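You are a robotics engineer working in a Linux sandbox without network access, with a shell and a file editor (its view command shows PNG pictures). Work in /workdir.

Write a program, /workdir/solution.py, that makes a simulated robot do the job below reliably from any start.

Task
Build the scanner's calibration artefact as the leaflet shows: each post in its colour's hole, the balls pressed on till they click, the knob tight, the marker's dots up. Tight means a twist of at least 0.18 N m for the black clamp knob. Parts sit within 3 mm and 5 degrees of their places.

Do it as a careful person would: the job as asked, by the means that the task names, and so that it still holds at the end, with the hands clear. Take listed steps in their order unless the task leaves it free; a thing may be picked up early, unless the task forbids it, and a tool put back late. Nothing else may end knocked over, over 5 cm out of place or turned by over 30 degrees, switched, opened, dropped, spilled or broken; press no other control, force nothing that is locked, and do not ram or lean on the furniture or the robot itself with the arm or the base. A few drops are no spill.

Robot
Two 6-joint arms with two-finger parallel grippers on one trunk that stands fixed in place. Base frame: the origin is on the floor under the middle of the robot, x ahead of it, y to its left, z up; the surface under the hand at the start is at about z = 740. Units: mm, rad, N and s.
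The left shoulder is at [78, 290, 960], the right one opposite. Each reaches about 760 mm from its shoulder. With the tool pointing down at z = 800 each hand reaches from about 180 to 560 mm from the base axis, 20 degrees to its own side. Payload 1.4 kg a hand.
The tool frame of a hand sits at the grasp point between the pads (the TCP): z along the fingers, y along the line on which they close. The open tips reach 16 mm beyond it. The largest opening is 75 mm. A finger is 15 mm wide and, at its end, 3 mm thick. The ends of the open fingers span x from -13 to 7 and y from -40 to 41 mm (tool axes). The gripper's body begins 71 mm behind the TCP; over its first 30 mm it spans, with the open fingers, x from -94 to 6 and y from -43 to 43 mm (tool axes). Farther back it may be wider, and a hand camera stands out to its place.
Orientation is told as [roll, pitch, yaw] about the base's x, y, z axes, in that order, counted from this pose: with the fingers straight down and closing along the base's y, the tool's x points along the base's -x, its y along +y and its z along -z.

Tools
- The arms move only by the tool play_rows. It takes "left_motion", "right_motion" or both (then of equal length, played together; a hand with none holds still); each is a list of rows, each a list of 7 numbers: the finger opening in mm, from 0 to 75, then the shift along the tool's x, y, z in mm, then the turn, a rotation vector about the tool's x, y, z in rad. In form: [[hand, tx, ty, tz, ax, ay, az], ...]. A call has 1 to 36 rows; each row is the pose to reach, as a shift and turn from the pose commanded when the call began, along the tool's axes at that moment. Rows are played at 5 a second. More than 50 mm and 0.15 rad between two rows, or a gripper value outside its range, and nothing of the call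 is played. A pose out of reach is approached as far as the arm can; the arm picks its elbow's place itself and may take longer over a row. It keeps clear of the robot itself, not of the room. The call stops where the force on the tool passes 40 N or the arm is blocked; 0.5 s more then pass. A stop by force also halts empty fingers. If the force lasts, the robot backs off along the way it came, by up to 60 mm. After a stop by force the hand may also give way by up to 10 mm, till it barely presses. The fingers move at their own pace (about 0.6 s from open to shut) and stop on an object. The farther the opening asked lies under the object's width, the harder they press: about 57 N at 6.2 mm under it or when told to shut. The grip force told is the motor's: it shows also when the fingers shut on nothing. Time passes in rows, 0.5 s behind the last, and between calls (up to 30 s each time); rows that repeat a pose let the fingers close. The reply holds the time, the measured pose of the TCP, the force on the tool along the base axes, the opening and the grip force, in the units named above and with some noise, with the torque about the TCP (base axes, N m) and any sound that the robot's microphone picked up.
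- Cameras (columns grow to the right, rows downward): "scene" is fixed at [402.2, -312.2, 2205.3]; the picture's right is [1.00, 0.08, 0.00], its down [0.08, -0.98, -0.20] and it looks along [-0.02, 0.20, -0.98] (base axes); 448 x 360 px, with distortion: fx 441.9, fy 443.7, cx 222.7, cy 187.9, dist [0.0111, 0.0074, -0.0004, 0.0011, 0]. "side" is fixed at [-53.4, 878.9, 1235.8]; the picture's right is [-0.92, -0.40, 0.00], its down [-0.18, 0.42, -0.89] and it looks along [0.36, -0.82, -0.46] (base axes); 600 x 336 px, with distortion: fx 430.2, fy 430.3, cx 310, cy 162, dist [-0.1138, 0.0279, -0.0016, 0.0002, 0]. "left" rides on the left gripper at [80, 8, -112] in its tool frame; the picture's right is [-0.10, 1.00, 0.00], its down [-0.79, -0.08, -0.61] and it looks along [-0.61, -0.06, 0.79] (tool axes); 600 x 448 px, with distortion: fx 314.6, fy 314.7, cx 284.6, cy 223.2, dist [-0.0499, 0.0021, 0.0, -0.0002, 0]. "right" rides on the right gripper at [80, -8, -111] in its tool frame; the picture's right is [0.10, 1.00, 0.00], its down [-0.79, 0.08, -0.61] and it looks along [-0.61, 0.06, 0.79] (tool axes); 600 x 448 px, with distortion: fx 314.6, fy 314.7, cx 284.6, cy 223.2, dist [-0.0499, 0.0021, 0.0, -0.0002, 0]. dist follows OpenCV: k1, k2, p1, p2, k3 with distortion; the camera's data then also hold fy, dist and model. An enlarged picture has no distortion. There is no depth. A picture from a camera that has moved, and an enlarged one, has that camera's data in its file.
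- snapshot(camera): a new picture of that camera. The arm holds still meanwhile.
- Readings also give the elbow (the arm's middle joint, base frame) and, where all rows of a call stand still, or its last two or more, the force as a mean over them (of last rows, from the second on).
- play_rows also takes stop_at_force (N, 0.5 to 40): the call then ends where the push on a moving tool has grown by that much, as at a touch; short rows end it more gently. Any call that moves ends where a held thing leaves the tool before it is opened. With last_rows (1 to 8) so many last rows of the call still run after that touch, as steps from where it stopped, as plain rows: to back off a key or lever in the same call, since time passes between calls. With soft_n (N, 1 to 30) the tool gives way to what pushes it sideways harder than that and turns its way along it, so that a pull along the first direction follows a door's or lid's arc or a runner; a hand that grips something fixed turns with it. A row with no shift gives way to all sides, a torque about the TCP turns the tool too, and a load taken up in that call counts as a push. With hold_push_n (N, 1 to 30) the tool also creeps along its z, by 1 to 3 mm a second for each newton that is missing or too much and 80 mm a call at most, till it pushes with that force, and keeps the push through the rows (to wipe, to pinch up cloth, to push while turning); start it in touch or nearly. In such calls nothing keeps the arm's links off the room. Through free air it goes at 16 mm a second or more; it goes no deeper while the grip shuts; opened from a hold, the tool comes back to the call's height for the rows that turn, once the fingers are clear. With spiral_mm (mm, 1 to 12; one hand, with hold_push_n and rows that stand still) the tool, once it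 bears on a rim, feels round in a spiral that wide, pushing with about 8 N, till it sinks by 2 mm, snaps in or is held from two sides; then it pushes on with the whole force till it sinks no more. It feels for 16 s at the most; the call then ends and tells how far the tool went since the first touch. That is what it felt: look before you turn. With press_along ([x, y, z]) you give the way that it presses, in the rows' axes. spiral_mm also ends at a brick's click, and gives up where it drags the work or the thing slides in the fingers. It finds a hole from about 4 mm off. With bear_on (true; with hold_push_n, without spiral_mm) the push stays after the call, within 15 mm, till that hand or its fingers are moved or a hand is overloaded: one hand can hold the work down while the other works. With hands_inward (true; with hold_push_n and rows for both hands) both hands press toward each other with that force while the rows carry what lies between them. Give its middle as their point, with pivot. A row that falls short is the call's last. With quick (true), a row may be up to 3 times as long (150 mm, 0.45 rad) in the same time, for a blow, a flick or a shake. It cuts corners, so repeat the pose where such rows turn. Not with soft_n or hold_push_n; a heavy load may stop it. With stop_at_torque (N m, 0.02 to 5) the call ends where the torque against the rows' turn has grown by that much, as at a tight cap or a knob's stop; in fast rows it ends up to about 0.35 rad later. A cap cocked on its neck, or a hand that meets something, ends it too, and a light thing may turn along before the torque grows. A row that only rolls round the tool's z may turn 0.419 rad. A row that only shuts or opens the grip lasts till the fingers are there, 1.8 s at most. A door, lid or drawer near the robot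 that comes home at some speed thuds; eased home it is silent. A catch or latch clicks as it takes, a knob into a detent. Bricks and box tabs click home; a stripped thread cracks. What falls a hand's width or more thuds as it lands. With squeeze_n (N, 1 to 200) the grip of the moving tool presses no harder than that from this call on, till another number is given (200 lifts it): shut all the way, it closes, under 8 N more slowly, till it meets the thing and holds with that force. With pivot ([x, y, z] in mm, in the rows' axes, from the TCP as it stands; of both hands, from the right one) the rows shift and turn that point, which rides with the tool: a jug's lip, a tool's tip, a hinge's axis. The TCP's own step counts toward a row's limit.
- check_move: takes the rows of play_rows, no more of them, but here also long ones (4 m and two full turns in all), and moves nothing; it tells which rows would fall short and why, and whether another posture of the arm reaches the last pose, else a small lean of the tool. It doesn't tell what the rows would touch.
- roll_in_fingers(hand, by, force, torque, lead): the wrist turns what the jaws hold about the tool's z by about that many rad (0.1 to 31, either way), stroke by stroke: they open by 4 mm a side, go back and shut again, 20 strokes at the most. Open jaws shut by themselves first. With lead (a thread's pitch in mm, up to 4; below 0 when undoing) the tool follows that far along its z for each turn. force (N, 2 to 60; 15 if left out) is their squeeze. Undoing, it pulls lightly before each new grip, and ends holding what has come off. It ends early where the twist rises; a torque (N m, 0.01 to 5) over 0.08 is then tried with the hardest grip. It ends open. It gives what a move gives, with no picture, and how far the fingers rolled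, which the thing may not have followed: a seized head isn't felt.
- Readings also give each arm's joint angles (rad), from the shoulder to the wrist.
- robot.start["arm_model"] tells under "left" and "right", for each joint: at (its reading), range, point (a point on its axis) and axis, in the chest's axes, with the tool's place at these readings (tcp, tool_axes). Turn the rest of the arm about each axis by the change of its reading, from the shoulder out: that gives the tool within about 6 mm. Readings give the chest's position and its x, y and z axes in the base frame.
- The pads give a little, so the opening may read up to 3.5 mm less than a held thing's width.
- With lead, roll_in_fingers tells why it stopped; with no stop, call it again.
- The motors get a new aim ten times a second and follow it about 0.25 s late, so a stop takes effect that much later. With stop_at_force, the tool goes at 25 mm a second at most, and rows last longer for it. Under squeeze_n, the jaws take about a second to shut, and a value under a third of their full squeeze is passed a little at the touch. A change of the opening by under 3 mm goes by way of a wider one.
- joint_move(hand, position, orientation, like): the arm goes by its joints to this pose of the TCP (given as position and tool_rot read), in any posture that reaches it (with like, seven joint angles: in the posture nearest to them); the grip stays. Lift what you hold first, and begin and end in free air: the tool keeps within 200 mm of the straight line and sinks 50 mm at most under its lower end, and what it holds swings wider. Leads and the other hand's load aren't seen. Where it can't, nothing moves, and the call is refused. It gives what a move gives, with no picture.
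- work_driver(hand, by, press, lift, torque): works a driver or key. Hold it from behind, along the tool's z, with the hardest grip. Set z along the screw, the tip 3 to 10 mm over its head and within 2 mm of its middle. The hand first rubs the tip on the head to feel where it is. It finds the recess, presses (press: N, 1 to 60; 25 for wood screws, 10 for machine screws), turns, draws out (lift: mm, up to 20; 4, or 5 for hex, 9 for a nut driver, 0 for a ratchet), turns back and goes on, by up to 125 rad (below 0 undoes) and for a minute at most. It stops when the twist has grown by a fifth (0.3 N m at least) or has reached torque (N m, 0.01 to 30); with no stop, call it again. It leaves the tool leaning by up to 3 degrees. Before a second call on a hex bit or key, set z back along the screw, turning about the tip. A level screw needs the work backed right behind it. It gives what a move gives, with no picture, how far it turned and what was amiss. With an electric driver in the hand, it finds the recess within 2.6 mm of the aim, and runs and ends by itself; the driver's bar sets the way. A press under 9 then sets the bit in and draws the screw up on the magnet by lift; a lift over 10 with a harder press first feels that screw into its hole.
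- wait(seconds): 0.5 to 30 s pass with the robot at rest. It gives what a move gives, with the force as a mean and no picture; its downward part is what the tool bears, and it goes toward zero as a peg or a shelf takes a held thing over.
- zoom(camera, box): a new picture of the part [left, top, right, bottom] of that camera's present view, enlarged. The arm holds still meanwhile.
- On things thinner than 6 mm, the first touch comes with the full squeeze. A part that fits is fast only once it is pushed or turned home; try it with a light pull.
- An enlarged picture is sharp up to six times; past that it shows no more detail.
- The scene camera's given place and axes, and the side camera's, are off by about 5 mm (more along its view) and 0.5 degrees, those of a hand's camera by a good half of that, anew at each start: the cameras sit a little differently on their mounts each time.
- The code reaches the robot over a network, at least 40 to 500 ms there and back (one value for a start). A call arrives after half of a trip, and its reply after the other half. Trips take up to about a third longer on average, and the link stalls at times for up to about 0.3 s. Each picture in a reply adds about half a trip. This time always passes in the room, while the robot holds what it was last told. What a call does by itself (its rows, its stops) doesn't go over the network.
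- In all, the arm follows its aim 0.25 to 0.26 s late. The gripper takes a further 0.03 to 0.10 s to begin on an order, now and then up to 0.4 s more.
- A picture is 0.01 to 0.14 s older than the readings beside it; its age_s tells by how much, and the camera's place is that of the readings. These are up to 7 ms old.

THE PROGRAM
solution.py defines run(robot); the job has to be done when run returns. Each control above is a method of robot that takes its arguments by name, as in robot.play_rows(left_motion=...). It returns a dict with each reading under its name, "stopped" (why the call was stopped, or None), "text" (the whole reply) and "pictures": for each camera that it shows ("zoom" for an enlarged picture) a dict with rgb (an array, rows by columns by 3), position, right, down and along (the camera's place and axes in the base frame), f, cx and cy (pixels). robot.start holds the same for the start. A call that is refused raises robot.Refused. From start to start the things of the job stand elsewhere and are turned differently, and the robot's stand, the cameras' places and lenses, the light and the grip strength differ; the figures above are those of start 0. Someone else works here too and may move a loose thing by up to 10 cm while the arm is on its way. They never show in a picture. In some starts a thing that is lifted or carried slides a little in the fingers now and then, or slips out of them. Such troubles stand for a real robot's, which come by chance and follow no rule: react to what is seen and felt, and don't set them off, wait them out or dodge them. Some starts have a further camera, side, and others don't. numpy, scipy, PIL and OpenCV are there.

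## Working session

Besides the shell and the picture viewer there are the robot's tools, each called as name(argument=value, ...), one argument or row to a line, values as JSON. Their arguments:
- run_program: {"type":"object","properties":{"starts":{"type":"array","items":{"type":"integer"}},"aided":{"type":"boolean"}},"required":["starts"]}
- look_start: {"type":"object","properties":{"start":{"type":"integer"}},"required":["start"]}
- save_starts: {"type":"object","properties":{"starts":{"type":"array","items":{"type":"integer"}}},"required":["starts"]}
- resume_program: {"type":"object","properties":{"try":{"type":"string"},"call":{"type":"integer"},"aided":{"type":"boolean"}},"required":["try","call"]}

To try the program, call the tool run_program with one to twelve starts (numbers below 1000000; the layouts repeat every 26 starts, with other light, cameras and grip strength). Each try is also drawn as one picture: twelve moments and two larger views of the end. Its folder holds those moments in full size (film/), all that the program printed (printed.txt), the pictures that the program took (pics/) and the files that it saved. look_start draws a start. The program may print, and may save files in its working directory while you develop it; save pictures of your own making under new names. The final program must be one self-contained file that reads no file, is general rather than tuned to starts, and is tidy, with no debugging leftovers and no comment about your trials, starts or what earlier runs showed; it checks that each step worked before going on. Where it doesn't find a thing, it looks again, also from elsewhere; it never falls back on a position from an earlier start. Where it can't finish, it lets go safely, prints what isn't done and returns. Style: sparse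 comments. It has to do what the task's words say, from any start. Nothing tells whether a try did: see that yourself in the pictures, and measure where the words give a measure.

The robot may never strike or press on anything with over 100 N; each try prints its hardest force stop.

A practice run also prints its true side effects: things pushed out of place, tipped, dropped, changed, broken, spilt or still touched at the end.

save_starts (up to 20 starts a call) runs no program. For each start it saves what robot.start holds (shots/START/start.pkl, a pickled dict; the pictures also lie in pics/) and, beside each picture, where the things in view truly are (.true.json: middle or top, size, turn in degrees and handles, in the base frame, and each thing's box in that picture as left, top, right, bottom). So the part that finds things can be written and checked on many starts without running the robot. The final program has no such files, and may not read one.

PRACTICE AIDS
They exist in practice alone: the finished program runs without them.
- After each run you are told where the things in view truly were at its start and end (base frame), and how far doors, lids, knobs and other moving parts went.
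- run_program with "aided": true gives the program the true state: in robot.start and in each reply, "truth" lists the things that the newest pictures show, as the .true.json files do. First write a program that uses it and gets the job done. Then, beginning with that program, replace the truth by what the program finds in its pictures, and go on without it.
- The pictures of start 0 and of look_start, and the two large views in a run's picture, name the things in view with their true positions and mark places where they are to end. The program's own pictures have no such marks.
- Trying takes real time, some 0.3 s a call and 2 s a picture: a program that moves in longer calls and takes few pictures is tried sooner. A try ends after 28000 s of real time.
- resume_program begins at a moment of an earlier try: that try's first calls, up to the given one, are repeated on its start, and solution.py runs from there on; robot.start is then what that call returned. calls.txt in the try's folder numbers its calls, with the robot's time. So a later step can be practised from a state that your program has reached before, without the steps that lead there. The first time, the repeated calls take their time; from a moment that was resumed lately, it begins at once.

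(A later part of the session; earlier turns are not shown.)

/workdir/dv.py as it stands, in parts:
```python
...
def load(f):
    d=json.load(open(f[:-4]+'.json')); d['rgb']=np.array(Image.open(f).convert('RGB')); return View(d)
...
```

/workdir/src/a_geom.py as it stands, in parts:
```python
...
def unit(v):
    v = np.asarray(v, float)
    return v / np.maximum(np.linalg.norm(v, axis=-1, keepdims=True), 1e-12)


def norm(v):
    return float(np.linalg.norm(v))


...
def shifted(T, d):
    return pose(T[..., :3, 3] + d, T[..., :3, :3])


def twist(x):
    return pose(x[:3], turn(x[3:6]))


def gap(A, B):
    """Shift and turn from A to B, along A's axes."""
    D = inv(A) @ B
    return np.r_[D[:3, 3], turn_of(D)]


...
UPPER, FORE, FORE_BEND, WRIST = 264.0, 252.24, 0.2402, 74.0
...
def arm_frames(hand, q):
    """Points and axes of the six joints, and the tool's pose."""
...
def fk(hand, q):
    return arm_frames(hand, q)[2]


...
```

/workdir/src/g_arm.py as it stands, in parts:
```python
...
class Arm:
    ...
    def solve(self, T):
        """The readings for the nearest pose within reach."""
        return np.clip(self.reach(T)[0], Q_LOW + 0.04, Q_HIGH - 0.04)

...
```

```bash
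cd /workdir; cat src/g_arm.py; cat src/a_geom.py
```

```text
# Moving an arm whose joints are soft and stick, and whose readings are off by a constant angle each.

STICK = np.radians([0.5, 1.5, 1.1, 0.9, 0.75, 0.85])
DROOP = np.radians([0.0, -0.27, -0.3, 0.0, 0.0, 0.0])
DOUBT = STICK[:, None, None] ** 2 * np.diag([0.4, 0.2]) ** 2
PLAY = np.radians([0.2, 0.08, 0.0, 0.08, 0.1, 0.08])
SETTLED = np.radians([0.3, 99.0, 0.6, 0.7, 0.6, 0.6])
STIFFNESS = np.array([80e3, 80e3, 80e3, 10e3, 10e3, 10e3])
PARK = np.array([-1.55, -0.45, 2.0, 1.39, np.pi / 2, 0.0])


class Trouble(Exception):
    """A step went wrong and has to be taken again."""


class Lost(Trouble):
    """A thing is not where it was last seen."""


def read_pose(reply, hand):
    R = Rotation.from_euler("xyz", reply[hand + "_tool_rot"]).as_matrix() @ DOWN
    return pose(reply[hand + "_position"], R)


def joints_at(hand, T, guess):
    """Joint angles for a pose that was read, kept near a guess: a stretched arm's pose alone tells them poorly."""
    points, axes, S = arm_frames(hand, guess)
    J = np.vstack([np.cross(axes, S[:3, 3] - points).T / 0.1, axes.T / 0.001])
    error = np.r_[(T - S)[:3, 3] / 0.1, turn_of(T @ inv(S)) / 0.001]
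    return guess + np.linalg.solve(J.T @ J + np.eye(6) / 0.0015 ** 2, J.T @ error)


class Arm:
    def __init__(self, robot, hand):
        self.robot, self.hand = robot, hand
        self.offset, self.shift, self.mount = np.zeros(6), np.zeros(3), nominal_mount(hand)
        self.clicked, self.adrift, self.barred = False, False, []
        self.take(robot.start)
        self.aim, self.grip, self.slack = self.q.copy(), 75.0, np.zeros(6)
        self.droop, self.stick, self.doubt = DROOP.copy(), STICK.copy(), DOUBT.copy()

    def listen(self, reply):
        self.clicked |= bool(re.search("heard:.*(snap|click)", reply.get("text", "")))

    def take(self, reply):
        self.reply = reply
        self.listen(reply)
        self.q = joints_at(self.hand, read_pose(reply, self.hand), np.delete(reply[self.hand + "_joint angles"], 2))
        self.width = reply[self.hand + "_grip_width"]

    def at(self, q):
        return shifted(fk(self.hand, q + self.offset), self.shift)

    @property
    def T(self):
        return self.at(self.q + self.slack)

    @property
    def parked(self):
        return np.abs(self.q - PARK).max() < 0.15

    def reach(self, T):
        return ik(self.hand, shifted(T, -self.shift), self.offset)

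    def solve(self, T):
        """The readings for the nearest pose within reach."""
        return np.clip(self.reach(T)[0], Q_LOW + 0.04, Q_HIGH - 0.04)

    def jacobian(self, point):
        points, axes, _ = arm_frames(self.hand, self.q + self.offset)
        return np.vstack([np.cross(axes, point - self.shift - points).T, axes.T])

    def lever(self, point):
        """How far a point of the tool sinks per radian of q1."""
        return abs(self.jacobian(apply(self.T, point))[2, 1])

    def raised(self, T, height):
        """The pose from which q1 alone lowers the tool by about height to T."""
        return self.at(self.solve(T) - np.eye(6)[1] * height / norm(T[:2, 3] - [60, 300 * SIDE[self.hand]]))

    def adapt(self, way, goal):
        """Learn how much joints droop and stick, from how they missed a goal that they came at one way."""
        self.forget(0.02)
        effect = np.c_[np.abs(way), way]
        spread = (self.doubt * effect[:, None]).sum(2)
        gain = spread / ((spread * effect).sum(1, keepdims=True) + np.radians(0.2) ** 2)
        droop, stick = gain.T * np.clip(goal - self.q, -STICK, STICK)
        self.doubt -= gain[:, :, None] * spread[:, None]
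        self.droop = np.clip(self.droop + droop, DROOP - 1.4 * STICK, DROOP + 1.4 * STICK)
        self.stick = np.clip(self.stick + stick, 0.5 * STICK, 1.5 * STICK)

    def forget(self, share):
        """What was learnt fades, as posture and load change."""
        self.droop += share * (DROOP - self.droop)
        self.stick += share * (STICK - self.stick) / 4
        self.doubt += share * (DOUBT - self.doubt)

    def rows(self, path):
        start = fk(self.hand, self.aim)
        return [[float(self.grip), *map(float, gap(start, fk(self.hand, q)))] for q in path]

    def pace(self, path, step=45.0, spin=0.14):
        """The path with rows put in wherever it would go too fast."""
        paced, last = [], self.aim
        for q in path:
            q = np.clip(q, Q_LOW + 0.02, Q_HIGH - 0.02)
            for n in range(1, 200):
                part = np.linspace(last, q, n + 1)
                poses = [fk(self.hand, p) for p in part]
                d = np.array([gap(a, b) for a, b in zip(poses, poses[1:])])
                if np.linalg.norm(d[:, :3], axis=1).max() < step and np.linalg.norm(d[:, 3:], axis=1).max() < spin:
                    break
            paced += list(part[1:])
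            last = q
        return paced

    def play(self, path, grip=None, **options):
        self.grip = self.grip if grip is None else grip
        path = self.pace(path)
        motor, link = self.q, self.q + self.slack
        for q in path:
            motor = np.clip(motor, q - self.droop - self.stick, q - self.droop + self.stick)
            link = np.clip(link, motor - PLAY, motor + PLAY)
        self.slack = link - motor
        for i in range(0, len(path), 36):
            part = path[i:i + 36]
            self.take(self.robot.play_rows(**{self.hand + "_motion": self.rows(part)}, **options))
            self.aim = np.array(part[-1])
            if self.reply["stopped"]:
                self.aim, self.adrift = self.q.copy(), True
                return self.reply["stopped"]
            if "out of reach" in self.reply["text"]:
                note("SHORT", np.degrees(self.q), body_room(self.hand, np.array(part), round(self.grip)).min())  # dev
                self.barred.append(self.at(path[-1]))
                self.regain()
                raise Trouble("the arm fell short")

    def regain(self):
        """After a row that fell short the commanded pose is unknown: rise, then go by the joints."""
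        rise = self.T[:3, :3].T @ [15, 0, 45]
        rows = [[float(self.grip), *(rise * k).tolist(), 0, 0, 0] for k in (0.3, 0.6, 1, 1)]
        self.take(self.robot.play_rows(**{self.hand + "_motion": rows}))
        self.sync()

    def sync(self):
        """Rows count from the commanded pose; a move by the joints to where the arm is makes that pose known again."""
        q = np.clip(self.q + self.droop, Q_LOW + 0.03, Q_HIGH - 0.03)
        T = fk(self.hand, q)
        rot = Rotation.from_matrix(T[:3, :3] @ DOWN).as_euler("xyz")
        before = self.q  # dev
        try:
            self.take(self.robot.joint_move(hand=self.hand, position=T[:3, 3].tolist(), orientation=rot.tolist(),
                                            like=np.insert(q, 2, 0.0).tolist()))
            self.aim, self.adrift = q, False
        except self.robot.Refused as error:
            note("SYNC REFUSED", str(error)[:150])  # dev
            self.adrift = True
        if np.abs(before - self.q).max() > 0.01: note("SYNC MOVED", np.degrees(self.q - before))  # dev

    def steer(self, path, **options):
        if self.adrift:
            self.sync()
        return self.play([q + self.droop for q in path], **options)

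    def line(self, A, B, step):
        d = gap(A, B)
        n = max(1, int(np.ceil(max(norm(d[:3]), 300 * norm(d[3:])) / step)))
        return [self.solve(between(A, B, (i + 1) / n)) for i in range(n)]

    def follow(self, path):
        """Lead the sticking joints along a path, and leave them unloaded at its end, lest they creep on."""
        commands, at, lag = [], self.q.copy(), 0.0
        for q in path:
            moves = np.abs(q - at) > 0.2 * STICK
            lag = np.where(moves, np.sign(q - at) * self.stick, lag)
            at = np.where(moves, q, at)
            commands.append(at + lag)
        return self.steer([self.q + 0.8 * (commands[0] - path[0])] + commands + [commands[-1]] * 2 + [at])

    def glide(self, T, step=8.0):
        return self.follow([q - self.slack for q in self.line(self.T, T, step)])

    def trim(self, dq):
        """Move single joints a little: each backs off, then comes at its goal from one side; q1 from above."""
        way = np.sign(dq)
        way[1] = abs(way[1])
        goal = self.q + self.slack + dq + np.where(way, way * PLAY, -self.slack)
        back, last = goal - way * (self.stick + STICK), goal + way * self.stick
        stopped = self.steer([back, *np.linspace(back, last, 4), last, last, goal])
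        keep('trim', hand=self.hand, way=way, err=self.q - goal, lag=last - goal + self.droop, call=DEV['robot'].n)  # dev
        if not stopped:
            self.adapt(way, goal)

    def push(self, point, force, shake=True, roll=0.8):
        """Press straight down on a point of the tool; the joints shake so that their friction takes no side force."""
        q = self.q - force / 0.88 * self.jacobian(apply(self.T, point))[2] / STIFFNESS
        beats = [q + self.stick * [0, b, -a * b, k * a, k * b, k * b * roll]
                 for k in (1.7, 1.4, 1.1) for a, b in ((1, 1), (-1, 1), (-1, -1), (1, -1))]
        self.steer([(self.q + q) / 2, q] + beats * shake + [q, q])

    def relax(self):
        return self.play([self.q + self.droop] * 2)

    def squeeze(self, grip, **options):
        return self.play([self.aim], grip, **options)

    def settle(self, T, clear=0):
        """Bring each joint but q1 near its angle at pose T, staying clear above that. Tells whether any had to move."""
        q = self.solve(T)
        for n in range(4):
            dq = q - self.q - self.slack
            over = min(self.T[2, 3] - T[2, 3], dq[1] * self.lever(ORIGIN))
            dq *= np.abs(dq) > SETTLED
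            if not dq.any():
                break
            if clear and np.abs(dq).max() > 0.04:
                self.glide(self.raised(T, clear + 8))
                continue
            if clear and over < clear:
                self.dip(ORIGIN, over - clear - 6)
            self.trim(dq)
        return n > 0

    def correction(self, point, goal, yaw=None):
        """Turns of the wrist and q1 that take a point of the tool to goal and its yaw to yaw's, and their sizes in mm."""
        p = apply(self.T, point)
        J = self.jacobian(p)
        rows, joints = ([0, 1, 2], [1, 3, 4]) if yaw is None else ([0, 1, 2, 5], [1, 3, 4, 5])
        error = np.r_[goal - p, 0, 0, 0 if yaw is None else turn_of(yaw @ inv(self.T))[2]]
        dq = np.zeros(6)
        dq[joints] = np.linalg.solve(J[np.ix_(rows, joints)], error[rows])
        level = J[:2, :5] - np.outer(J[:2, 1], J[2, :5] / J[2, 1])
        return dq, np.abs(dq) * np.r_[np.linalg.norm(level, axis=0), 60]

    def nudge(self, point, goal, yaw, within):
        """Trim the wrist till q1 alone would take a point of the tool to goal."""
        for n in range(9):
            dq, size = self.correction(point, goal, yaw)
            dq *= size > within * (1 + n / 8)
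            if not dq.any():
                break
            self.trim(np.clip(dq, -0.05, 0.05))

    def dip(self, point, depth, touch=False):
        """Lower a point of the tool by depth with q1 alone, or raise it; to touch there, go a little farther."""
        way, dq = np.eye(6)[1] * (np.sign(depth) or 1), abs(depth) / self.lever(point) + 0.012 * touch
        goal, lag = self.q + way * dq, self.stick[1]
        steps = [0.8 * lag, *(lag + dq * np.array([0.25, 0.5, 0.75, 1, 1, 1])), dq]
        if not self.steer([self.q + way * step for step in steps]) and not touch and dq > 0.012:
            self.adapt(way, goal)

    def close_in(self, T, turned):
        """Bring the open fingers down to T, and to its yaw if turned. Tells how far off they stay."""
        for n in range(5):
            dq, size = self.correction(ORIGIN, T[:3, 3], T if turned else None)
            if norm(self.T[:3, 3] - T[:3, 3]) < 2.2 + 0.4 * n and size[5] < 2:
                break
            if np.abs(dq[3:5]).max() > 0.04:
                dq = self.solve(T) - self.q - self.slack
            self.trim(dq * (np.abs(dq) > [0.004, 0, 0.007, 0.004, 0.005, 0.015]))
        return norm(self.T[:3, 3] - T[:3, 3])
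import collections
import functools
import itertools
import re

import cv2
import numpy as np
from scipy import ndimage, optimize
from scipy.spatial import ConvexHull
from scipy.spatial.transform import Rotation

HANDS = ("left", "right")
ORIGIN, UP = np.zeros(3), np.array([0.0, 0.0, 1.0])
DOWN = np.diag([-1.0, 1.0, -1.0])


def unit(v):
    v = np.asarray(v, float)
    return v / np.maximum(np.linalg.norm(v, axis=-1, keepdims=True), 1e-12)


def norm(v):
    return float(np.linalg.norm(v))


def wrap(a, period=2 * np.pi):
    return (a + period / 2) % period - period / 2


def turn(v):
    return cv2.Rodrigues(np.asarray(v, float))[0]


def turn_of(R):
    return Rotation.from_matrix(R[:3, :3]).as_rotvec()


def about(axis, a):
    """The rotation by an angle, or by each of several, about the x, y or z axis."""
    R, i, j = np.zeros(np.shape(a) + (3, 3)), (axis + 1) % 3, (axis + 2) % 3
    R[..., axis, axis] = 1
    R[..., i, i] = R[..., j, j] = np.cos(a)
    R[..., j, i], R[..., i, j] = np.sin(a), -np.sin(a)
    return R


rx, ry, rz = (functools.partial(about, axis) for axis in range(3))


def pose(p=(0, 0, 0), R=np.eye(3)):
    T = np.zeros(np.broadcast_shapes(np.shape(p)[:-1], R.shape[:-2]) + (4, 4))
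    T[..., :3, :3], T[..., :3, 3], T[..., 3, 3] = R, p, 1
    return T


def inv(T):
    return pose(-T[:3, :3].T @ T[:3, 3], T[:3, :3].T)


def apply(T, P):
    if T.ndim > 2:
        return P @ T[:, :3, :3].transpose(0, 2, 1) + T[:, None, :3, 3]
    return np.asarray(P, float) @ T[:3, :3].T + T[:3, 3]


def shifted(T, d):
    return pose(T[..., :3, 3] + d, T[..., :3, :3])


def twist(x):
    return pose(x[:3], turn(x[3:6]))


def gap(A, B):
    """Shift and turn from A to B, along A's axes."""
    D = inv(A) @ B
    return np.r_[D[:3, 3], turn_of(D)]


def between(A, B, t):
    return A @ twist(gap(A, B) * t)


def swing(a, b):
    """The least rotation that takes direction a to b."""
    a, b = unit(a), unit(b)
    c = np.cross(a, b)
    if norm(c) < 1e-9:
        return np.eye(3) if a @ b > 0 else turn(np.pi * unit(np.cross(a, [0.6, 0.8, 0.1])))
    return turn(unit(c) * np.arctan2(norm(c), a @ b))


def angle(a, b):
    return float(np.arccos(np.clip(unit(a) @ unit(b), -1, 1)))


def heading(T):
    return float(np.arctan2(T[1, 0], T[0, 0]))


def tool_axes(yaw, lean=0.0, side=0.0):
    """Fingers down, leaning forward by lean about their closing line."""
    return rz(yaw) @ ry(-lean) @ rx(side) @ DOWN


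# Arm: yaw, three pitch joints, a sideways joint and a roll.

SIDE = {"left": 1.0, "right": -1.0}
UPPER, FORE, FORE_BEND, WRIST = 264.0, 252.24, 0.2402, 74.0
WRIST_IN_TOOL = np.array([-44.0, 0.0, -166.3])
Q_LOW = np.array([-2.583, -1.536, 0.36, -1.536, 0.035, -2.059])
Q_HIGH = np.array([3.019, 2.059, 3.054, 1.536, 3.107, 2.059])


def arm_frames(hand, q):
    """Points and axes of the six joints, and the tool's pose."""
    s, q = SIDE[hand], np.transpose(q)
    R = rz(-s * q[0])
    foot = np.broadcast_to([60.0, 300.0 * s, 960.0], R.shape[:-1])
    shoulder = foot + 20 * R[..., 0]
    elbow = shoulder + R @ ry(q[1]) @ [0, 0, UPPER]
    knuckle = elbow + R @ ry(q[1] + q[2] - FORE_BEND) @ [0, 0, FORE]
    R4 = R @ ry(q[1] + q[2] + q[3] - np.pi)
    wrist = knuckle - WRIST * R4[..., 2]
    R5 = R4 @ rx(s * (q[4] - np.pi / 2))
    tool = R5 @ rz(s * q[5]) @ DOWN
    points = np.array([foot, shoulder, elbow, knuckle, wrist, wrist])
    axes = np.array([-s * R[..., 2], R[..., 1], R[..., 1], R[..., 1], s * R4[..., 0], s * R5[..., 2]])
    return points, axes, pose(wrist - tool @ WRIST_IN_TOOL, tool)


def fk(hand, q):
    return arm_frames(hand, q)[2]


def ik(hand, T, offset=0.0):
    """Joint readings for one pose or a stack of poses, and their margin to the joints' ends."""
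    s = SIDE[hand]
    R = T[..., :3, :3]
    w = T[..., :3, 3] + R @ WRIST_IN_TOOL - [60.0, 300.0 * s, 960.0]
    yaw = np.arctan2(w[..., 1], w[..., 0])
    c, n = np.cos(yaw)[..., None], np.sin(yaw)[..., None]
    M = R @ DOWN
    row0, row1 = c * M[..., 0, :] + n * M[..., 1, :], c * M[..., 1, :] - n * M[..., 0, :]
    pitch = np.arctan2(row0[..., 2], M[..., 2, 2])
    side = -np.arcsin(np.clip(row1[..., 2], -1, 1))
    roll = np.arctan2(row1[..., 0], row1[..., 1])
    dr = np.hypot(w[..., 0], w[..., 1]) + WRIST * np.sin(pitch) - 20
    dz = w[..., 2] + WRIST * np.cos(pitch)
    cosine = (dr ** 2 + dz ** 2 - UPPER ** 2 - FORE ** 2) / (2 * UPPER * FORE)
    full = np.arccos(np.clip(cosine, -1, 1))
    bend = np.maximum(full, 0.25)
    q1 = np.arctan2(dr, dz) - np.arctan2(FORE * np.sin(bend), UPPER + FORE * np.cos(bend))
    q2 = bend + FORE_BEND
    q = np.stack([-s * yaw, q1, q2, pitch + np.pi - q1 - q2, s * side + np.pi / 2, s * roll], -1) - offset
    room = np.minimum(q - Q_LOW, Q_HIGH - q)
    bend = np.minimum(full, q[..., 2] - FORE_BEND)
    room[..., 2] = np.minimum((bend - 0.3) / 2 - np.maximum(cosine - 1, 0), room[..., 2])
    return q, room.min(-1)
```

```bash
cd /workdir; cat t55.py; cat src/z_run.py; cat src/x_dev.py; cat L.py
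```

```text
exec(open('L.py').read())
import re
def data(run,hand):
    Q={l['call']:l for l in logs(run,'q') if l['hand']==hand}
    calls={int(x.split()[0]):x.split()[-1] for x in open(f'runs/{run}/calls.txt')}
    crept={int(m) for m in re.findall(r'\[(\d+)\] CREPT',open(f'runs/{run}/notes.txt').read())}
    allq=sorted(l['call'] for l in logs(run,'q'))
    best={}
    for l in logs(run,'sight_base','wide_fit'):
        c=l['calls'][0]
        if l['kind'] in('asm',) and l['support']>0.62 and l['support']>best.get(c,{'support':0})['support']: best[c]=l
    out=[]
    for c,l in sorted(best.items()):
        k=max(x for x in allq if x<=c)
        if k not in Q or c-k>2 or any(j in crept for j in range(k,c+1)): continue
        q=np.delete(Q[k]['q'],2)
        if not any(np.abs(q-o[0]).max()<0.05 for o in out): out.append((q,l['X']))
    return out
if __name__=='__main__':
    D={}
    for d in sorted(glob.glob('runs/03[13]_start*')):
        run=d[5:]
        if not os.path.exists(d+'/cal.pkl') or not os.path.exists(d+'/log.pkl'): continue
        job=job_of(run+'/cal')
        for arm in job.arms:
            D[run,arm.hand]=dict(data=data(run,arm.hand),mount=arm.mount,offset=arm.offset,shift=arm.shift,base=job.base.T)
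    pickle.dump(D,open('kin.pkl','wb')); print([len(v['data']) for v in D.values()])


def run(robot):
    robot = Counted(robot)  # dev
    job = Job(robot)
    try:
        job.prepare()
        save(job, "cal")  # dev
        for step in STEPS:
            if not dev_step(job, step): continue  # dev
            job.finish(step)
    except job.faults as error:
        print("Stopped:", error)
    except Cap:  # dev
        return print("CAPPED after", len(job.built))  # dev
    finally:  # dev
        dump()  # dev
    job.close()
    left = [step.kind for step in STEPS if step not in job.built]
    print("Not done: " + ", ".join(left) if left else "The artefact is built.")

import pickle, time, sys, traceback
np.set_printoptions(precision=2, suppress=True, linewidth=220)
LOG = []
DEV = {}
def note(*a):
    r = DEV.get('robot')
    print(f"[{r.n if r else 0}]", *[f"{v:.2f}" if isinstance(v, float) else v for v in a], file=DEV.setdefault('out', None) or DEV.__setitem__('out', open('notes.txt', 'w')) or DEV['out'], flush=True)
def keep(tag, **k):
    LOG.append(dict(tag=tag, **k))
class Pk(pickle.Pickler):
    def persistent_id(self, o):
        if isinstance(o, Counted): return ('robot', 0)
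        if isinstance(o, tuple) and o and o[0] is Trouble: return ('faults', 0)
        if isinstance(o, type) and globals().get(o.__name__) is o: return ('class', o.__name__)
        if isinstance(o, Step): return ('step', STEPS.index(o))
        if isinstance(o, Shape):
            for k, s in SHAPES.items():
                if s is o: return ('shape', k)
class Up(pickle.Unpickler):
    def persistent_load(self, p):
        return {'faults': lambda k: (Trouble, getattr(DEV.get('robot'), 'Refused', Trouble), ValueError, IndexError), 'robot': lambda k: DEV.get('robot'), 'class': lambda k: globals()[k], 'shape': lambda k: SHAPES[k], 'step': lambda k: STEPS[k]}[p[0]](p[1])
def dump():
    pickle.dump(LOG, open('log.pkl', 'wb'))
def save(job, name, **more):
    job.more = more; job.call = DEV['robot'].n
    with open(name + '.pkl', 'wb') as f: Pk(f).dump(job)
    note('SAVED', name)
def load_job(f):
    job = Up(open('/workdir/runs/' + f + '.pkl', 'rb')).load()
    if 'robot' in DEV: DEV['robot'].n = job.call
    for arm, eye in job.eyes.items():
        if not hasattr(eye, 'told'):
            st = pickle.load(open('/workdir/shots/%s/start.pkl' % f.split('/')[0].split('start')[1], 'rb'))
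            eye.told = inv(eye.lens.T) @ read_pose(st, arm.hand)
    return job
def extra(r):
    return ' | '.join(l for l in r['text'].split('\n') if not l.startswith(('stops so far', 'left_', 'right_', 'chest', 'time_s', 'left joints', 'right joints')))
CAP = dict(calls=1500, minutes=48, step=260)
class Cap(Exception): pass
class StepCap(Exception): pass
FAILED = []
def dev_step(job, step):
    import traceback
    r, i = DEV['robot'], STEPS.index(step)
    if step in job.built or (i < 4 and any(k < i for k in FAILED)) or (i >= 10 and i - 5 in FAILED): return False
    r.budget, n0 = r.n + CAP['step'] + 100 * (i == 3), r.n
    note('STEP', i, step.kind, round((time.time() - r.t0) / 60, 1), 'min')
    try:
        job.finish(step)
        save(job, f'done{i}')
        print(i, end=f':{r.n - n0} ')
    except Cap: raise
    except Exception as e:
        FAILED.append(i)
        note('FAILED', i, repr(e))
        print(f'{i}:FAILED({type(e).__name__})', end=' ')
        if not isinstance(e, (Trouble, StepCap)):
            note(traceback.format_exc()); print(traceback.format_exc()[-400:])
        r.budget, job.placed = r.n + 90, None
        try: job.close()
        except Cap: raise
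        except Exception as e: note('close failed', repr(e)); job.held = None
    r.budget = 1e9
    return False
class Counted:
    def __init__(self, robot):
        self.t0 = time.time(); self.budget = 1e9; self._r = robot; self.n = 0; self.start = robot.start; self.Refused = robot.Refused; DEV['robot'] = self; self.truth = robot.start.get('truth')
    def __getattr__(self, k):
        f = getattr(self._r, k)
        def g(**kw):
            if self.n >= CAP['calls'] or time.time() - self.t0 > 60 * CAP['minutes']: raise Cap()
            if self.n >= self.budget:
                self.budget = self.n + 90
                raise StepCap()
            self.n += 1
            r = f(**kw)
            if k in ('play_rows', 'joint_move'):
                for h in HANDS:
                    if h + '_motion' in kw or kw.get('hand') == h:
                        d = np.delete(r[h + '_joint angles'], 2) - joints_at(h, read_pose(r, h), np.delete(r[h + '_joint angles'], 2))
                        keep('q', call=self.n, hand=h, q=np.array(r[h + '_joint angles']), force=r[h + '_force'], width=r[h + '_grip_width'], t=r['time_s'], d=d, torque=r[h + '_torque'], rows=kw.get(h + '_motion', [])[-1:])
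                        if np.abs(d).max() > 0.02: note('QDIFF', np.degrees(d))
            if r.get('truth'): self.truth = r['truth']
            for p in r.get('pictures', {}).values(): p['call'] = self.n
            if k not in ('snapshot', 'zoom', 'check_move') and extra(r).strip(): note('   reply', k, extra(r)[:260])
            return r
        return g
_pi = Picture.__init__
def _pinit(self, data, cast):
    _pi(self, data, cast); self.call = data.get('call')
Picture.__init__ = _pinit
_fi = Fit.__init__
def _finit(self, pictures, shape, guess, sigma, others=(), search=0.0):
    _fi(self, pictures, shape, guess, sigma, others, search)
    if getattr(pictures[0], 'call', None):
        name = lambda s: next((k for k, v in SHAPES.items() if v is s), None) or ('hand' if len(s.solids) == 7 else 'asm')
        keep(sys._getframe(1).f_code.co_name, calls=[p.call for p in pictures], cast=pictures[0].cast, kind=name(shape), n=len(shape.solids), guess=guess, sigma=sigma, X=self.T,
             support=self.support, others=[(name(s), T, len(s.solids), float(s.skin[:, 1][s.skin[:, 2] > 10].max() * 2 - 4.4) if name(s) == 'hand' else 0) for s, T in others], cam=pictures[0].T, middle=shape.middle)
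Fit.__init__ = _finit
NAMES = {'artefact base': 'base', 'long post': 'blue post', 'medium post': 'yellow post', 'short post': 'red post', 'large step block': 'grey block',
         'medium step block': 'orange block', 'small step block': 'green block', 'dot marker block': 'marker', 'reference ball': 'ball', 'black clamp knob': 'knob'}
def tru(name):
    t = [(x['centre'], x.get('yaw'), x.get('tilt')) for x in DEV['robot'].truth or [] if NAMES.get(x['name']) == name]
    return t
def dev_rel(job, step, goal, what):
    arm = job.holder; T = arm.T @ job.H; m = SHAPES[step.kind].middle
    keep('rel', what=what, step=STEPS.index(step), call=DEV['robot'].n, T=T, goal=goal, cam=job.eyes[arm].T, tool=arm.T, truth=tru(step.kind), base=tru('base'), depth=job.depth, hand=arm.hand)
for _f in('src/a_geom.py','src/c_cam.py','src/d_shape.py','src/e_kit.py','src/f_fit.py','src/g_arm.py','src/h_world.py','src/i_find.py','src/j_plan.py','src/k_job.py','dv.py'): exec(compile(open('/workdir/'+_f).read(),_f,'exec'))
```

```bash
cd /workdir; cat src/h_world.py; cat src/j_plan.py
```

```text
class Thing:
    def __init__(self, kind, T):
        self.kind, self.shape, self.T = kind, SHAPES[kind], T
        self.inspected, self.set_aside = False, False

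    @property
    def middle(self):
        return apply(self.T, self.shape.middle)


class Eye:
    """A hand's camera, and the calibration of its arm from sightings of things that were surveyed."""

    def __init__(self, robot, arm):
        self.robot, self.arm, self.sightings = robot, arm, []
        data = robot.start["pictures"][arm.hand]
        self.lens, self.cast = View(data), colour_cast(data["rgb"])
        self.told = inv(self.lens.T) @ read_pose(robot.start, arm.hand)
        fit = Fit([Picture(data, self.cast)], finger_shape(arm.width), inv(arm.mount), [2.0] * 3 + [0.004] * 3, search=5)
        arm.mount = inv(fit.T)
        # The offsets are small, and with the arm's shift they leave the fingers about right in the middle of the table.
        points, axes, T = arm_frames(arm.hand, ik(arm.hand, pose([380, 170 * SIDE[arm.hand], 800], DOWN))[0])
        errors = np.eye(9)
        errors[6:, :6] = np.cross(axes, T[:3, 3] - points).T
        self.prior = errors.T @ np.diag(np.array([0.01, 0.01, 0.01, 0.06, 0.03, 0.05, 14, 12, 5]) ** -2) @ errors

    @property
    def T(self):
        return self.arm.T @ self.arm.mount

    def picture(self, at=None, span=None):
        """A picture from the hand; with at and span (mm), an enlarged one of that spot."""
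        hand, lens = self.arm.hand, self.lens
        if at is None:
            reply = self.robot.snapshot(camera=hand)
        else:
            P = apply(inv(self.T), at)
            half = lens.size / 2 * np.clip(span * lens.f[0] / abs(P[2]) / lens.size[1], 0.2, 1.0)
            middle = np.clip(lens.pixel(P), half, lens.size - half)
            corners = [int(v) for v in (*(middle - half), *(middle + half))]
            reply = self.robot.zoom(camera=hand, box=corners)
        self.arm.listen(reply)
        picture = Picture(reply["pictures"][hand if at is None else "zoom"], self.cast)
        before = self.arm.T  # dev
        self.arm.q = joints_at(hand, picture.T @ self.told, self.arm.q)
        if norm(gap(before, self.arm.T)[:3]) > 0.7: note("CREPT", self.arm.T[:3, 3] - before[:3, 3])  # dev
        picture.T = self.T
        return picture

    def hiding(self, things=()):
        """The hand and these things, in the camera's axes."""
        back = inv(self.T)
        return [(hand_shape(round(self.arm.width)), inv(self.arm.mount))] + [(t.shape, back @ t.T) for t in things]

    def learn(self, seen, known, noise):
        """Fit the arm's offsets anew, with one more thing seen at one pose (camera axes) and known at another."""
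        arm = self.arm
        self.sightings = [s for s in self.sightings if np.abs(s[0] - arm.q).max() > 0.12 or s[3][3] != noise[3]]
        self.sightings.append((arm.q + arm.slack, arm.mount @ seen, known, np.array(noise, float)))
        x = np.r_[arm.offset, arm.shift]
        for stage in range(5):
            A, b = self.prior, -self.prior @ x
            for q, X, W, sigma in self.sightings:
                points, axes, T = arm_frames(arm.hand, q + x[:6])
                S = T @ X
                J = np.c_[np.vstack([np.cross(axes, S[:3, 3] - points).T, axes.T]), np.eye(6)[:, :3]] / sigma[:, None]
                e = np.r_[W[:3, 3] - S[:3, 3] - x[6:], turn_of(W @ inv(S))] / sigma
                w = 1 / (1 + e @ e / 30) if stage > 1 else 1.0
                A, b = A + w * J.T @ J, b + w * J.T @ e
            x += np.linalg.solve(A, b)
        arm.offset, arm.shift = x[:6], x[6:]


def wide_fit(picture, shape, guess, others, search, rolls, sizes):
    """The best of several fits, started turned about the line of sight and nearer or farther."""
    middle, starts = apply(guess, shape.middle), []
    for roll, size in itertools.product(rolls, sizes):
        T = shifted(pose(R=turn(roll * unit(middle))) @ guess, (size - 1) * middle)
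        trace = Trace(picture, shape, T, others)
        if len(trace.P) > 8:
            score, grid = trace.shifts(search * trace.scale)
            mid = trace.uv.mean(0)
            starts.append((score.max(), pose(R=swing(picture.ray(mid), picture.ray(mid + grid[score.argmax()]))) @ T))
    fits = []
    for T in [T for _, T in sorted(starts, key=lambda s: -s[0])[:3]] or [guess]:
        for _ in range(2):
            fit = Fit([picture], shape, T, [15] * 3 + [0.08] * 3, others)
            T = fit.T
        fits.append(fit)
    return max(fits, key=lambda f: f.support)


# The way that a ball's collar points. Votes are for each of a set of ways, in the camera's axes.

WAYS = directions(3000)[600:]


def in_view(fit, P):
    seen = fit.pictures[0].inside(fit.pictures[0].pixel(P), 2)
    for other, S in fit.others:
        back = inv(S)
        seen &= other.first_hit(back[:3, 3], apply(back, P), 1.0)[0] > 1.01
    return seen


def edge_votes(fit, ways):
    """Sharp edges along the collar's rim and sides."""
    picture, centre = fit.pictures[0], apply(fit.T, BALL_Z * UP)
    scale, sight, D = picture.f[0] / norm(centre), unit(centre), ways[:, None]
    u, a = unit(np.cross(D, sight)), np.linspace(0, 2 * np.pi, 32, endpoint=False)[:, None]
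    out = np.cos(a) * u + np.sin(a) * np.cross(D, u)
    sides = [h * D + s * COLLAR * u for h in (15.0, 16.3, 17.6, 18.9) for s in (-1, 1)]
    P, along = np.hstack([BALL_Z * D + COLLAR * out, *sides]), np.hstack([np.cross(D, out), *[D] * 8])
    length = np.c_[1.57 * ((out @ sight < 0) | (D @ sight < 0)), np.full((len(D), 8), 2.0)]
    beside = np.linalg.norm(np.cross(P, sight), axis=-1) - BALL_R
    length *= (np.abs(beside) > 0.3 + 2.5 / scale) & ((beside > 0) | (P @ sight < 0))
    length[length > 0] *= in_view(fit, centre + P[length > 0])
    uv = picture.pixel(centre + P)
    tangent = (picture.pixel(centre + P + along) - uv) / scale
    normal, near = unit(tangent)[..., ::-1] * [1, -1], max(1.0, 0.5 * scale)

    def slope(k):
        a, b = (sample(picture.vivid, uv + (k + d) * normal) for d in (-1, 1))
        return np.sqrt(((a - b) ** 2).mean(-1)) / (4 + 0.024 * (a + b).mean(-1))

    edge = np.maximum(np.max([slope(k) for k in (-near, 0, near)], 0) - 0.35 * (slope(-near - 3) + slope(near + 3)), 0)
    return ((edge / (1 + edge) - np.where(beside > 0, 0.2, 0.35)) * length * np.linalg.norm(tangent, axis=-1)).sum(1)


def colour_votes(fit, ways):
    """Colours beside the sphere that are no mere shade of its surroundings."""
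    picture, centre = fit.pictures[0], apply(fit.T, BALL_Z * UP)
    ring = circle(ORIGIN, centre, 1.0, 0.07)[0]
    P = np.arange(BALL_R + 0.7, BALL_R + 5.6, 0.7)[:, None, None] * ring
    close, far = (np.log(sample(picture.smooth, picture.pixel(centre + Q)) + 8) for Q in (P, np.array([24 * ring, 27 * ring])))
    d = close[:, None] - np.vstack([np.roll(far, k, 1) for k in range(-10, 11, 5)])
    light = d.mean(-1)
    odd = (3 * d.var(-1) / (0.02 + 0.04 * np.abs(light)) ** 2 + (np.maximum(light, 0) / 0.08) ** 2).min(1).ravel()
    P, across = P.reshape(-1, 3), unit(np.cross(ways, centre))
    x, y, facing = unit(np.cross(centre, across)) @ P.T, across @ P.T, np.abs(ways @ unit(centre))[:, None]
    end = BALL_Z * np.sqrt(1 - facing ** 2) + facing * np.sqrt(np.maximum(COLLAR ** 2 - y * y, 0))
    return ((np.abs(y) < COLLAR) & (x > 0) & (x < end)) @ ((odd / (1 + odd) - 0.35) * in_view(fit, centre + P))


def pointed(T, way):
    """A ball's pose, turned about its centre so that its collar points that way."""
    R = swing(-T[:3, 2], way) @ T[:3, :3]
    return pose(apply(T, BALL_Z * UP) - BALL_Z * R[:, 2], R)


def dots_amiss(fit):
    """Whether the marker's large face in view is the other one than the fit has it."""
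    picture, eye = fit.pictures[0], inv(fit.T)[:3, 3]
    if abs(eye[2] - 11) < 25:
        return False
    dots, gaps = (apply(fit.T, [(x, y, 22 * (eye[2] > 11)) for x in at for y in at]) for at in ((-12.9, 0, 12.9), (-6.45, 6.45)))
    dark, light = (np.median(sample(picture.smooth, picture.pixel(P)[None]).mean(-1)) for P in (dots, gaps))
    note("dots", dark, light, eye[2] > 11)  # dev
    return (light > 1.2 * dark) != (eye[2] > 11)


# Room for the hands, and the choice of grips.

CELL, CORNER = 2.0, np.array([-300.0, -1000.0])
SWELL = (3, 6, 12, 24)
BESIDE, SHELF = 360.0, np.array([165.0, 428.0, 859.0])
LEANS = {"ball": 0.42, "knob": 0.0}
SIGHT_LINE = np.linspace([75, 0, -103], [25, 0, -28], 8)


class Relief:
    """The heights of everything in the room, as maps swollen sideways by several margins."""

    def __init__(self, things):
        xy = CORNER + CELL * np.dstack(np.meshgrid(np.arange(650), np.arange(1000), indexing="ij"))
        x, y = xy[..., 0], np.abs(xy[..., 1])
        z = np.select([np.hypot(x - 60, y - 300) < 50, (x < 150) & (y < 415)], [1000, 845], TABLE_Z).astype(np.float32)
        for thing in things:
            P = apply(thing.T, thing.shape.skin)
            (a, b), (c, d) = self.cell(P.min(0) - 4), self.cell(P.max(0) + 4)
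            part = xy[a:c, b:d].reshape(-1, 2)
            if len(part):
                z[a:c, b:d] = np.maximum(z[a:c, b:d], ground([thing], np.c_[part, part[:, 0]]).reshape(c - a, d - b))
        self.maps = np.dstack([cv2.dilate(z, cv2.getStructuringElement(cv2.MORPH_ELLIPSE, (r + 1 - r % 2,) * 2)) for r in SWELL])
        # The table ends a little way beside the trays, and a wall may stand there.
        trays = [0] + [t.middle[1] for t in things if family(t.kind) == "tray"]
        self.right, self.left = min(trays) - BESIDE, max(trays) + BESIDE

    @staticmethod
    def cell(P):
        return np.clip((P[..., :2] - CORNER) / CELL + 0.5, 0, [649, 999]).astype(int)

    def clearances(self, P):
        """How far points lie above whatever is near them, for each margin."""
        return P[..., 2:] - self.maps.reshape(-1, len(SWELL)).take(self.cell(P) @ [1000, 1], 0)

    def clearance(self, P, level):
        return self.clearances(P)[..., level]


@functools.lru_cache(None)
def hand_points(width, shut=None):
    """Points on the fingers, also as shut, the body, the camera and the wrist, and the room that each needs below it."""
    tips = hand_shape(shut or width).skin
    palm = [(x, y, -66) for x in np.linspace(-94, 6, 7) for y in np.linspace(-45, 45, 7)]
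    stalk = [(x, y, -110) for x in (15, 30, 45, 60) for y in (-10, 10)]
    lumps = [Globe(r, at).skin() for r, at in ((23, (84, 0, -118)), (48, WRIST_IN_TOOL), (50, (-44, 0, -240)))]
    P = np.unique(np.vstack([hand_shape(width).skin, tips[tips[:, 2] > 0], palm, stalk, *lumps]).round(1), axis=0)
    return P, 1.2 + 0.045 * (16 - P[:, 2])


def body_room(hand, q, width):
    """For a stack of readings: how far the hand stays from where the robot keeps clear of its shelf and its arm."""
    joints, _, T = arm_frames(hand, q)
    points = hand_points(width)[0]
    P = apply(T, points[points[:, 2] > -142])
    x, y, z = P[..., 0], np.abs(P[..., 1]), P[..., 2]
    shelf = np.maximum(np.maximum(x - SHELF[0], y - SHELF[1]), z - SHELF[2])
    column = np.maximum(np.hypot(x - 60, y - 300) - 68, z - 950)
    P, along = P - joints[1][:, None], unit(joints[2] - joints[1])[:, None]
    upper = np.linalg.norm(P - (P * along).sum(-1, keepdims=True).clip(0, UPPER) * along, axis=-1) - 54
    return np.minimum(np.minimum(shelf, column), upper).min(1)


def part_width(kind):
    return float(np.ptp(SHAPES[kind].skin[:, 1]))


def opening(kind, care=1.0):
    return min(75, round(part_width(kind) + 10 + 8 * max(care, 0)))


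def symmetries(kind):
    n = 24 if is_round(kind) else 4 if kind == "marker" else 2
    return pose(R=rz(2 * np.pi * np.arange(n) / n))


@functools.lru_cache(None)
def grips(kind):
    """Tool poses in the part's axes, closing along its y unless it is a ball, and how poor a hold each one gives."""
    top = SHAPES[kind].skin[:, 2].max()
    points = {"block": [(x, z, 11, abs(x) / 15 + (z - 6) / 4) for x in (-14, 0, 14) for z in (6, 7.5, 9, 10.5)],
              "marker": [(x, z, d, abs(x) / 10 + abs(z - 11) / 8 + d / 10) for x in (-6, 0, 6) for z in (11, 14, 17) for d in (7, 11)],
              "knob": [(0, 18, d, d / 10) for d in (7, 11)],
              "ball": [(0, BALL_Z, d, d / 6) for d in (4, 8)],
              "post": [(0, z, d, d / 6 + abs(z - 0.62 * top) / 40) for z in np.arange(top - 16, 27, -7) for d in (4, 10, 12)]}
    hand = hand_points(opening(kind))[0]
    poses, costs = [], []
    for x, z, depth, cost in points[family(kind)]:
        leans = np.radians(np.arange(-48, 61, 6) if family(kind) == "block" else np.arange(-180, 180, 6))
        for lean, skew in itertools.product(leans, (0, -0.25, 0.25, -0.5, 0.5) if kind == "ball" else (0,)):
            G = pose([x, 0, z], rx(skew) @ tool_axes(0, lean)) @ pose([2, 0, -depth])
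            if SHAPES[kind].distance(apply(G, hand)).min() > 4:
                poses.append(G)
                costs.append(cost + 8 * abs(skew))
    return np.array(poses), np.array(costs)


def lean_of(T):
    return np.arctan2(-T[..., 2, 0], -T[..., 2, 2])


def stance_cost(arm, relief, T, width, lean=0.25, care=1.0, shut=None):
    """How poor each of a stack of tool poses is: little reach or room to spare, no view, or leaning otherwise than by lean.

    care scales what must be left to spare.
    """
    shape, T = T.shape[:-2], T.reshape(-1, 4, 4)
    cost, (points, room) = np.full(len(T), np.inf), hand_points(width, shut)
    down = np.flatnonzero((T[:, 2, 2] < -0.4 - 0.1 * care) & (np.abs(T[:, 2, 1]) < 0.45))
    (q, margin), (raised, spare) = arm.reach(T[down]), arm.reach(shifted(T[down], 35 * UP))
    margin = np.minimum(margin, spare + 0.03)
    able = np.flatnonzero(margin > 0.05 * care)
    for i in np.array_split(able, 1 + len(able) // 200):
        P = apply(T[down[i]], points)
        free = (relief.clearances(P)[..., :3] > min(care, 1) * room[:, None]).all(1)
        fits = free[:, 0] & ((relief.right < P[..., 1]) & (P[..., 1] < relief.left)).all(1)
        i, free = i[fits], free[fits]
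        S, body = T[down[i]], np.full(len(i), 99.0)
        close = S[:, 0, 3] < 380
        if close.any():
            body[close] = np.minimum(body_room(arm.hand, q[i[close]], width), body_room(arm.hand, raised[i[close]], width) + 2)
        blind = (relief.clearance(apply(S, SIGHT_LINE), 0) < 0).any(1)
        barred = sum((np.linalg.norm(S[:, :3, 3] - B[:3, 3], axis=1) < 45) & ((S[:, :3, :3] * B[:3, :3]).sum((1, 2)) > 2.93)
                     for B in arm.barred)
        crowded = np.where(body > np.interp(care, (-0.6, 0, 1), (-4, -1, 7)), 4 * ramp(body, 20, 0) ** 2, np.inf)
        strained = 4 * ramp(margin[i], 0.2, 0.05) ** 2 + 0.3 * np.abs(q[i, 5]) + np.abs(q[i, 4] - np.pi / 2)
        cost[down[i]] = (np.select(free.T[:0:-1], [0, 0.7], 3) + crowded + strained +
                         4 * (lean_of(S) - lean) ** 2 + 20 * S[:, 2, 1] ** 2 + 3 * blind + 4 * barred)
    return cost.reshape(shape)


class Rest:
    """A part's pose, with the cost of holding it there for each arm and grip, at the best of its equivalent poses.

    With tips, the fingers may also meet the part's sides aslant; shutting sets it straight. A seat asks more of a stance.
    """

    def __init__(self, arms, relief, kind, T, care, tips=(0,), seat=False):
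        self.T, self.grips = T, grips(kind)[0]
        self.turns, tips = np.tile(symmetries(kind), (len(tips), 1, 1)), np.repeat(tips, len(symmetries(kind)))
        self.slants = pose(11 * UP, rx(tips)) @ pose(-11 * UP)
        tools = (T @ self.turns) @ self.grips[:, None]
        tools, lean = tools @ self.slants if tips.any() else tools, LEANS.get(kind, 0.25) if seat else 0.25
        cost = np.array([stance_cost(arm, relief, tools, opening(kind, care), lean, care, part_width(kind)) for arm in arms])
        cost = 1.5 * cost + 8 * ramp(np.abs(lean_of(tools)), 0.6, 1.0) if seat else cost + 20 * np.abs(tips)
        self.cost, self.choice = cost.min(-1), cost.argmin(-1)

    def best(self, a, g):
        """The tool's pose, and how it then holds the part."""
        hold = self.turns[self.choice[a, g]] @ self.grips[g]
        return self.T @ hold @ self.slants[self.choice[a, g]], hold


def free_spots(kind, things, relief):
    """Level places among the kit where a part could rest, the handiest first."""
    corners = np.vstack([apply(t.T, t.shape.skin) for t in things if family(t.kind) in ("tray", "base")])
    sides, ring = ConvexHull(corners[:, :2]).equations, circle(ORIGIN, UP, 16, 6)[0]
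    found, spots = [], []
    for x, y in itertools.product(range(230, 620, 15), range(-540, 541, 15)):
        z = -relief.clearance(np.vstack([ring, 0.5 * ring]) + [x, y, 0], 0)
        if np.ptp(z) < 0.5 and z[0] < TABLE_Z + 3 + (TRAY if is_round(kind) else PLATE) and (sides @ [x, y, 1]).max() < 10:
            found.append((abs(np.hypot(x - 60, abs(y) - 300) - 370) + 0.15 * abs(y), np.array([x, y, z[0]])))
    for _, spot in sorted(found, key=lambda f: f[0]):
        if all(norm(spot - other) > 40 for other in spots):
            spots.append(spot)
    return spots


def rest_poses(kind, R, spots, relief):
    """Poses in which a part, turned by R, stands on one of the spots and clear of other things."""
    upright = abs(R[2, 2]) > 0.99
    yaws = [0] if upright and is_round(kind) else np.arange(0, 180, 30) if upright else np.arange(0, 360, 45)
    turned = [resting(kind, rz(np.radians(yaw)) @ R, (0, 0), []) for yaw in yaws]
    poses = []
    for spot, T in itertools.product(spots, turned):
        T = shifted(T, spot - TABLE_Z * UP)
        P = apply(T, SHAPES[kind].skin) * [1, 1, 0] + spot[2] * UP
        if relief.clearance(P, 2).min() > -0.5 and relief.clearance(P, 0).max() < 0.5:
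            poses.append(T)
    return poses[:120]


Move = collections.namedtuple("Move", "cost part arm grip width target", defaults=[None] * 5)


def plan(arms, relief, part, goal, spots, enough, care, direct=True, later=None):
    """The first move of the cheapest way to the goal; a move with a target only rests the part there.

    Rests on the spots are tried till a way costs little enough; later is the relief once the part rests.
    """
    kind, holds, later = part.kind, grips(part.kind)[1], later or relief
    here = Rest(arms, relief, kind, part.T, care, tips=(0,) if is_round(kind) else (0, -0.06, 0.06, -0.12, 0.12))
    if not np.isfinite(here.cost).any():
        return Move(np.inf)
    rests = [Rest(arms, relief, kind, goal, care, seat=True)]
    for R in [None] + RESTS[family(kind)][:2] * bool(spots):
        if R is not None:
            rests += [Rest(arms, later, kind, T, care) for T in rest_poses(kind, R, spots, later)]
        best = np.array([rest.cost for rest in rests])
        left = np.r_[0, np.full(len(rests) - 1, np.inf)]
        for _ in range(3):
            left[1:] = (best[1:] + (best + left[:, None, None]).min(0) + holds).min((1, 2)) + 4
        left[0] = 10 * (kind == "ball" and part.T[2, 2] < 0.9) if direct else np.inf
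        total = best + left[:, None, None] + here.cost + holds
        if total.min() < enough * (1 if R is None else 2.5):
            break
    n, a, g = np.unravel_index(total.argmin(), total.shape)
    if not np.isfinite(total[n, a, g]):
        return Move(np.inf)
    tool, hold = here.best(a, g)
    target = rests[n].best(a, g)[0] @ inv(hold) if n else None
    widths = range(opening(kind, care), min(76, opening(kind) + 14), 3)
    costs = np.array([stance_cost(arms[a], relief, tool[None], width, care=care)[0] for width in widths])
    width = widths[np.cumprod(costs <= costs[0] + 0.5).sum() - 1]
    return Move(total[n, a, g], part, arms[a], inv(part.T) @ tool, width, target)
```

```bash
cd /workdir; cat > t56.py <<'EOF'
exec(open('L.py').read())
D=pickle.load(open('kin.pkl','rb'))
def jac(hand,q):
    p,a,T=arm_frames(hand,q); return np.vstack([np.cross(a,T[:3,3]-p).T,a.T])
def const(hand,q,x): return shifted(fk(hand,q+x[:6]),x[6:9])
def mklin(lam,at_off=True):
    def lin(hand,q,x):
        J=jac(hand,q+x[:6]*at_off); W=np.r_[1,1,1,300,300,300.][:,None]
        A=J*W
        dq=A.T@np.linalg.solve(A@A.T+lam**2*np.eye(6),np.r_[x[6:9],0,0,0])
        return fk(hand,q+x[:6]+dq)
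    return lin
def mksec(d):
    def sec(hand,q,x):
        p,a,T=arm_frames(hand,q+x[:6]); u=unit(p[3]-p[1]); k=u@x[6:9]/129; b=q[2]+x[2]-FORE_BEND
        e=64.5*(k*b/(b*b+d*d))**2
        return shifted(T,x[6:9]-e*u)
    return sec
models=dict(const=const,lin0=mklin(0.1),lin10=mklin(10),lin0n=mklin(0.1,False),sec0=mksec(0),sec1=mksec(0.1),sec2=mksec(0.17))
from scipy.optimize import least_squares
for key,v in D.items():
    if len(v['data'])<8: continue
    hand=key[1]; q2=np.array([q[2] for q,_ in v['data']])
    if norm(v['shift'])<15 and q2.min()>0.75: continue
    line=f"{key[0][:3]}_{key[0][9:]:>3} {hand:5} n={len(q2):2} q2min={np.degrees(q2.min()):3.0f} sh={np.round(v['shift'])} "
    for name,f in models.items():
        def res(x):
            B=v['base']@twist(x[9:15]); out=[]
            for q,X in v['data']:
                g=gap(B,f(hand,q,x)@v['mount']@X); out.append(g*[1,1,1,250,250,250])
            return np.r_[np.ravel(out),x[:6]/[.01,.01,.01,.06,.03,.05],x[6:9]/30,x[9:12]/5,x[12:15]/0.01]
        r=least_squares(res,np.r_[v['offset'],v['shift'],np.zeros(6)],loss='soft_l1',f_scale=2,x_scale=np.r_[[.01]*6,[3]*6,[.01]*3])
        e=r.fun[:-15].reshape(-1,6)
        line+=f" {name}:{np.sqrt((e[:,:3]**2).sum(1).mean()):.1f}/{r.cost:.0f}"
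    print(line,flush=True)
EOF
timeout 550 python3 t56.py
```

```text
031_ 37 right n= 8 q2min= 32 sh=[-27.   1.   1.]  const:1.8/23 lin0:1.2/24 lin10:1.3/18 lin0n:1.2/17 sec0:1.3/17 sec1:1.3/17 sec2:1.3/18
031_ 38 left  n= 8 q2min= 40 sh=[-5.  7.  6.]  const:1.5/17 lin0:1.4/16 lin10:1.4/16 lin0n:1.4/16 sec0:1.4/16 sec1:1.4/17 sec2:1.4/17
031_ 42 left  n=15 q2min= 30 sh=[18. -1.  2.]  const:1.4/26 lin0:1.4/28 lin10:1.4/28 lin0n:1.4/28 sec0:1.4/28 sec1:1.4/28 sec2:1.4/28
031_ 42 right n=10 q2min= 29 sh=[-6.  1.  4.]  const:1.1/12 lin0:1.1/12 lin10:1.1/12 lin0n:1.1/12 sec0:1.1/12 sec1:1.1/12 sec2:1.1/12
031_ 43 right n= 9 q2min= 42 sh=[-9. -5.  4.]  const:1.5/15 lin0:1.2/12 lin10:1.2/12 lin0n:1.2/12 sec0:1.2/12 sec1:1.2/12 sec2:1.2/12
031_ 54 left  n=16 q2min= 40 sh=[-26.   2.   4.]  const:2.4/63 lin0:1.1/35 lin10:1.1/36 lin0n:1.1/35 sec0:1.1/35 sec1:1.1/35 sec2:1.1/35
031_ 71 left  n=10 q2min= 27 sh=[-5.  8.  4.]  const:1.0/13 lin0:1.0/13 lin10:1.0/13 lin0n:1.0/13 sec0:1.0/13 sec1:1.0/13 sec2:1.0/13
033_ 80 left  n=14 q2min= 23 sh=[-44.   1.   1.]  const:10.9/260 lin0:2.8/75 lin10:1.6/37 lin0n:2.8/74 sec0:2.8/77 sec1:1.7/32 sec2:2.6/58
033_ 87 left  n=14 q2min= 42 sh=[-11.  -4.   1.]  const:1.2/16 lin0:1.1/15 lin10:1.1/15 lin0n:1.1/15 sec0:1.1/15 sec1:1.1/15 sec2:1.2/15
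033_ 88 left  n=10 q2min= 45 sh=[-30.  10.  12.]  const:1.2/17 lin0:1.0/16 lin10:1.0/16 lin0n:1.0/16 sec0:1.0/16 sec1:1.0/16 sec2:1.0/16
033_ 88 right n= 8 q2min= 34 sh=[-24.   3.   6.]  const:1.1/12 lin0:1.2/13 lin10:1.2/12 lin0n:1.3/14 sec0:1.2/13 sec1:1.2/13 sec2:1.2/13
033_ 92 right n=11 q2min= 43 sh=[19.  2. -6.]  const:1.3/25 lin0:1.2/23 lin10:1.2/24 lin0n:1.2/23 sec0:1.2/23 sec1:1.2/23 sec2:1.2/23
033_ 97 left  n= 8 q2min= 29 sh=[-1. 15.  5.]  const:1.5/16 lin0:1.5/17 lin10:1.5/17 lin0n:1.5/16 sec0:1.5/17 sec1:1.5/17 sec2:1.5/16
033_ 97 right n= 9 q2min= 30 sh=[-13.   8.   2.]  const:1.3/12 lin0:1.1/10 lin10:1.1/11 lin0n:1.1/11 sec0:1.1/10 sec1:1.1/10 sec2:1.1/11
```

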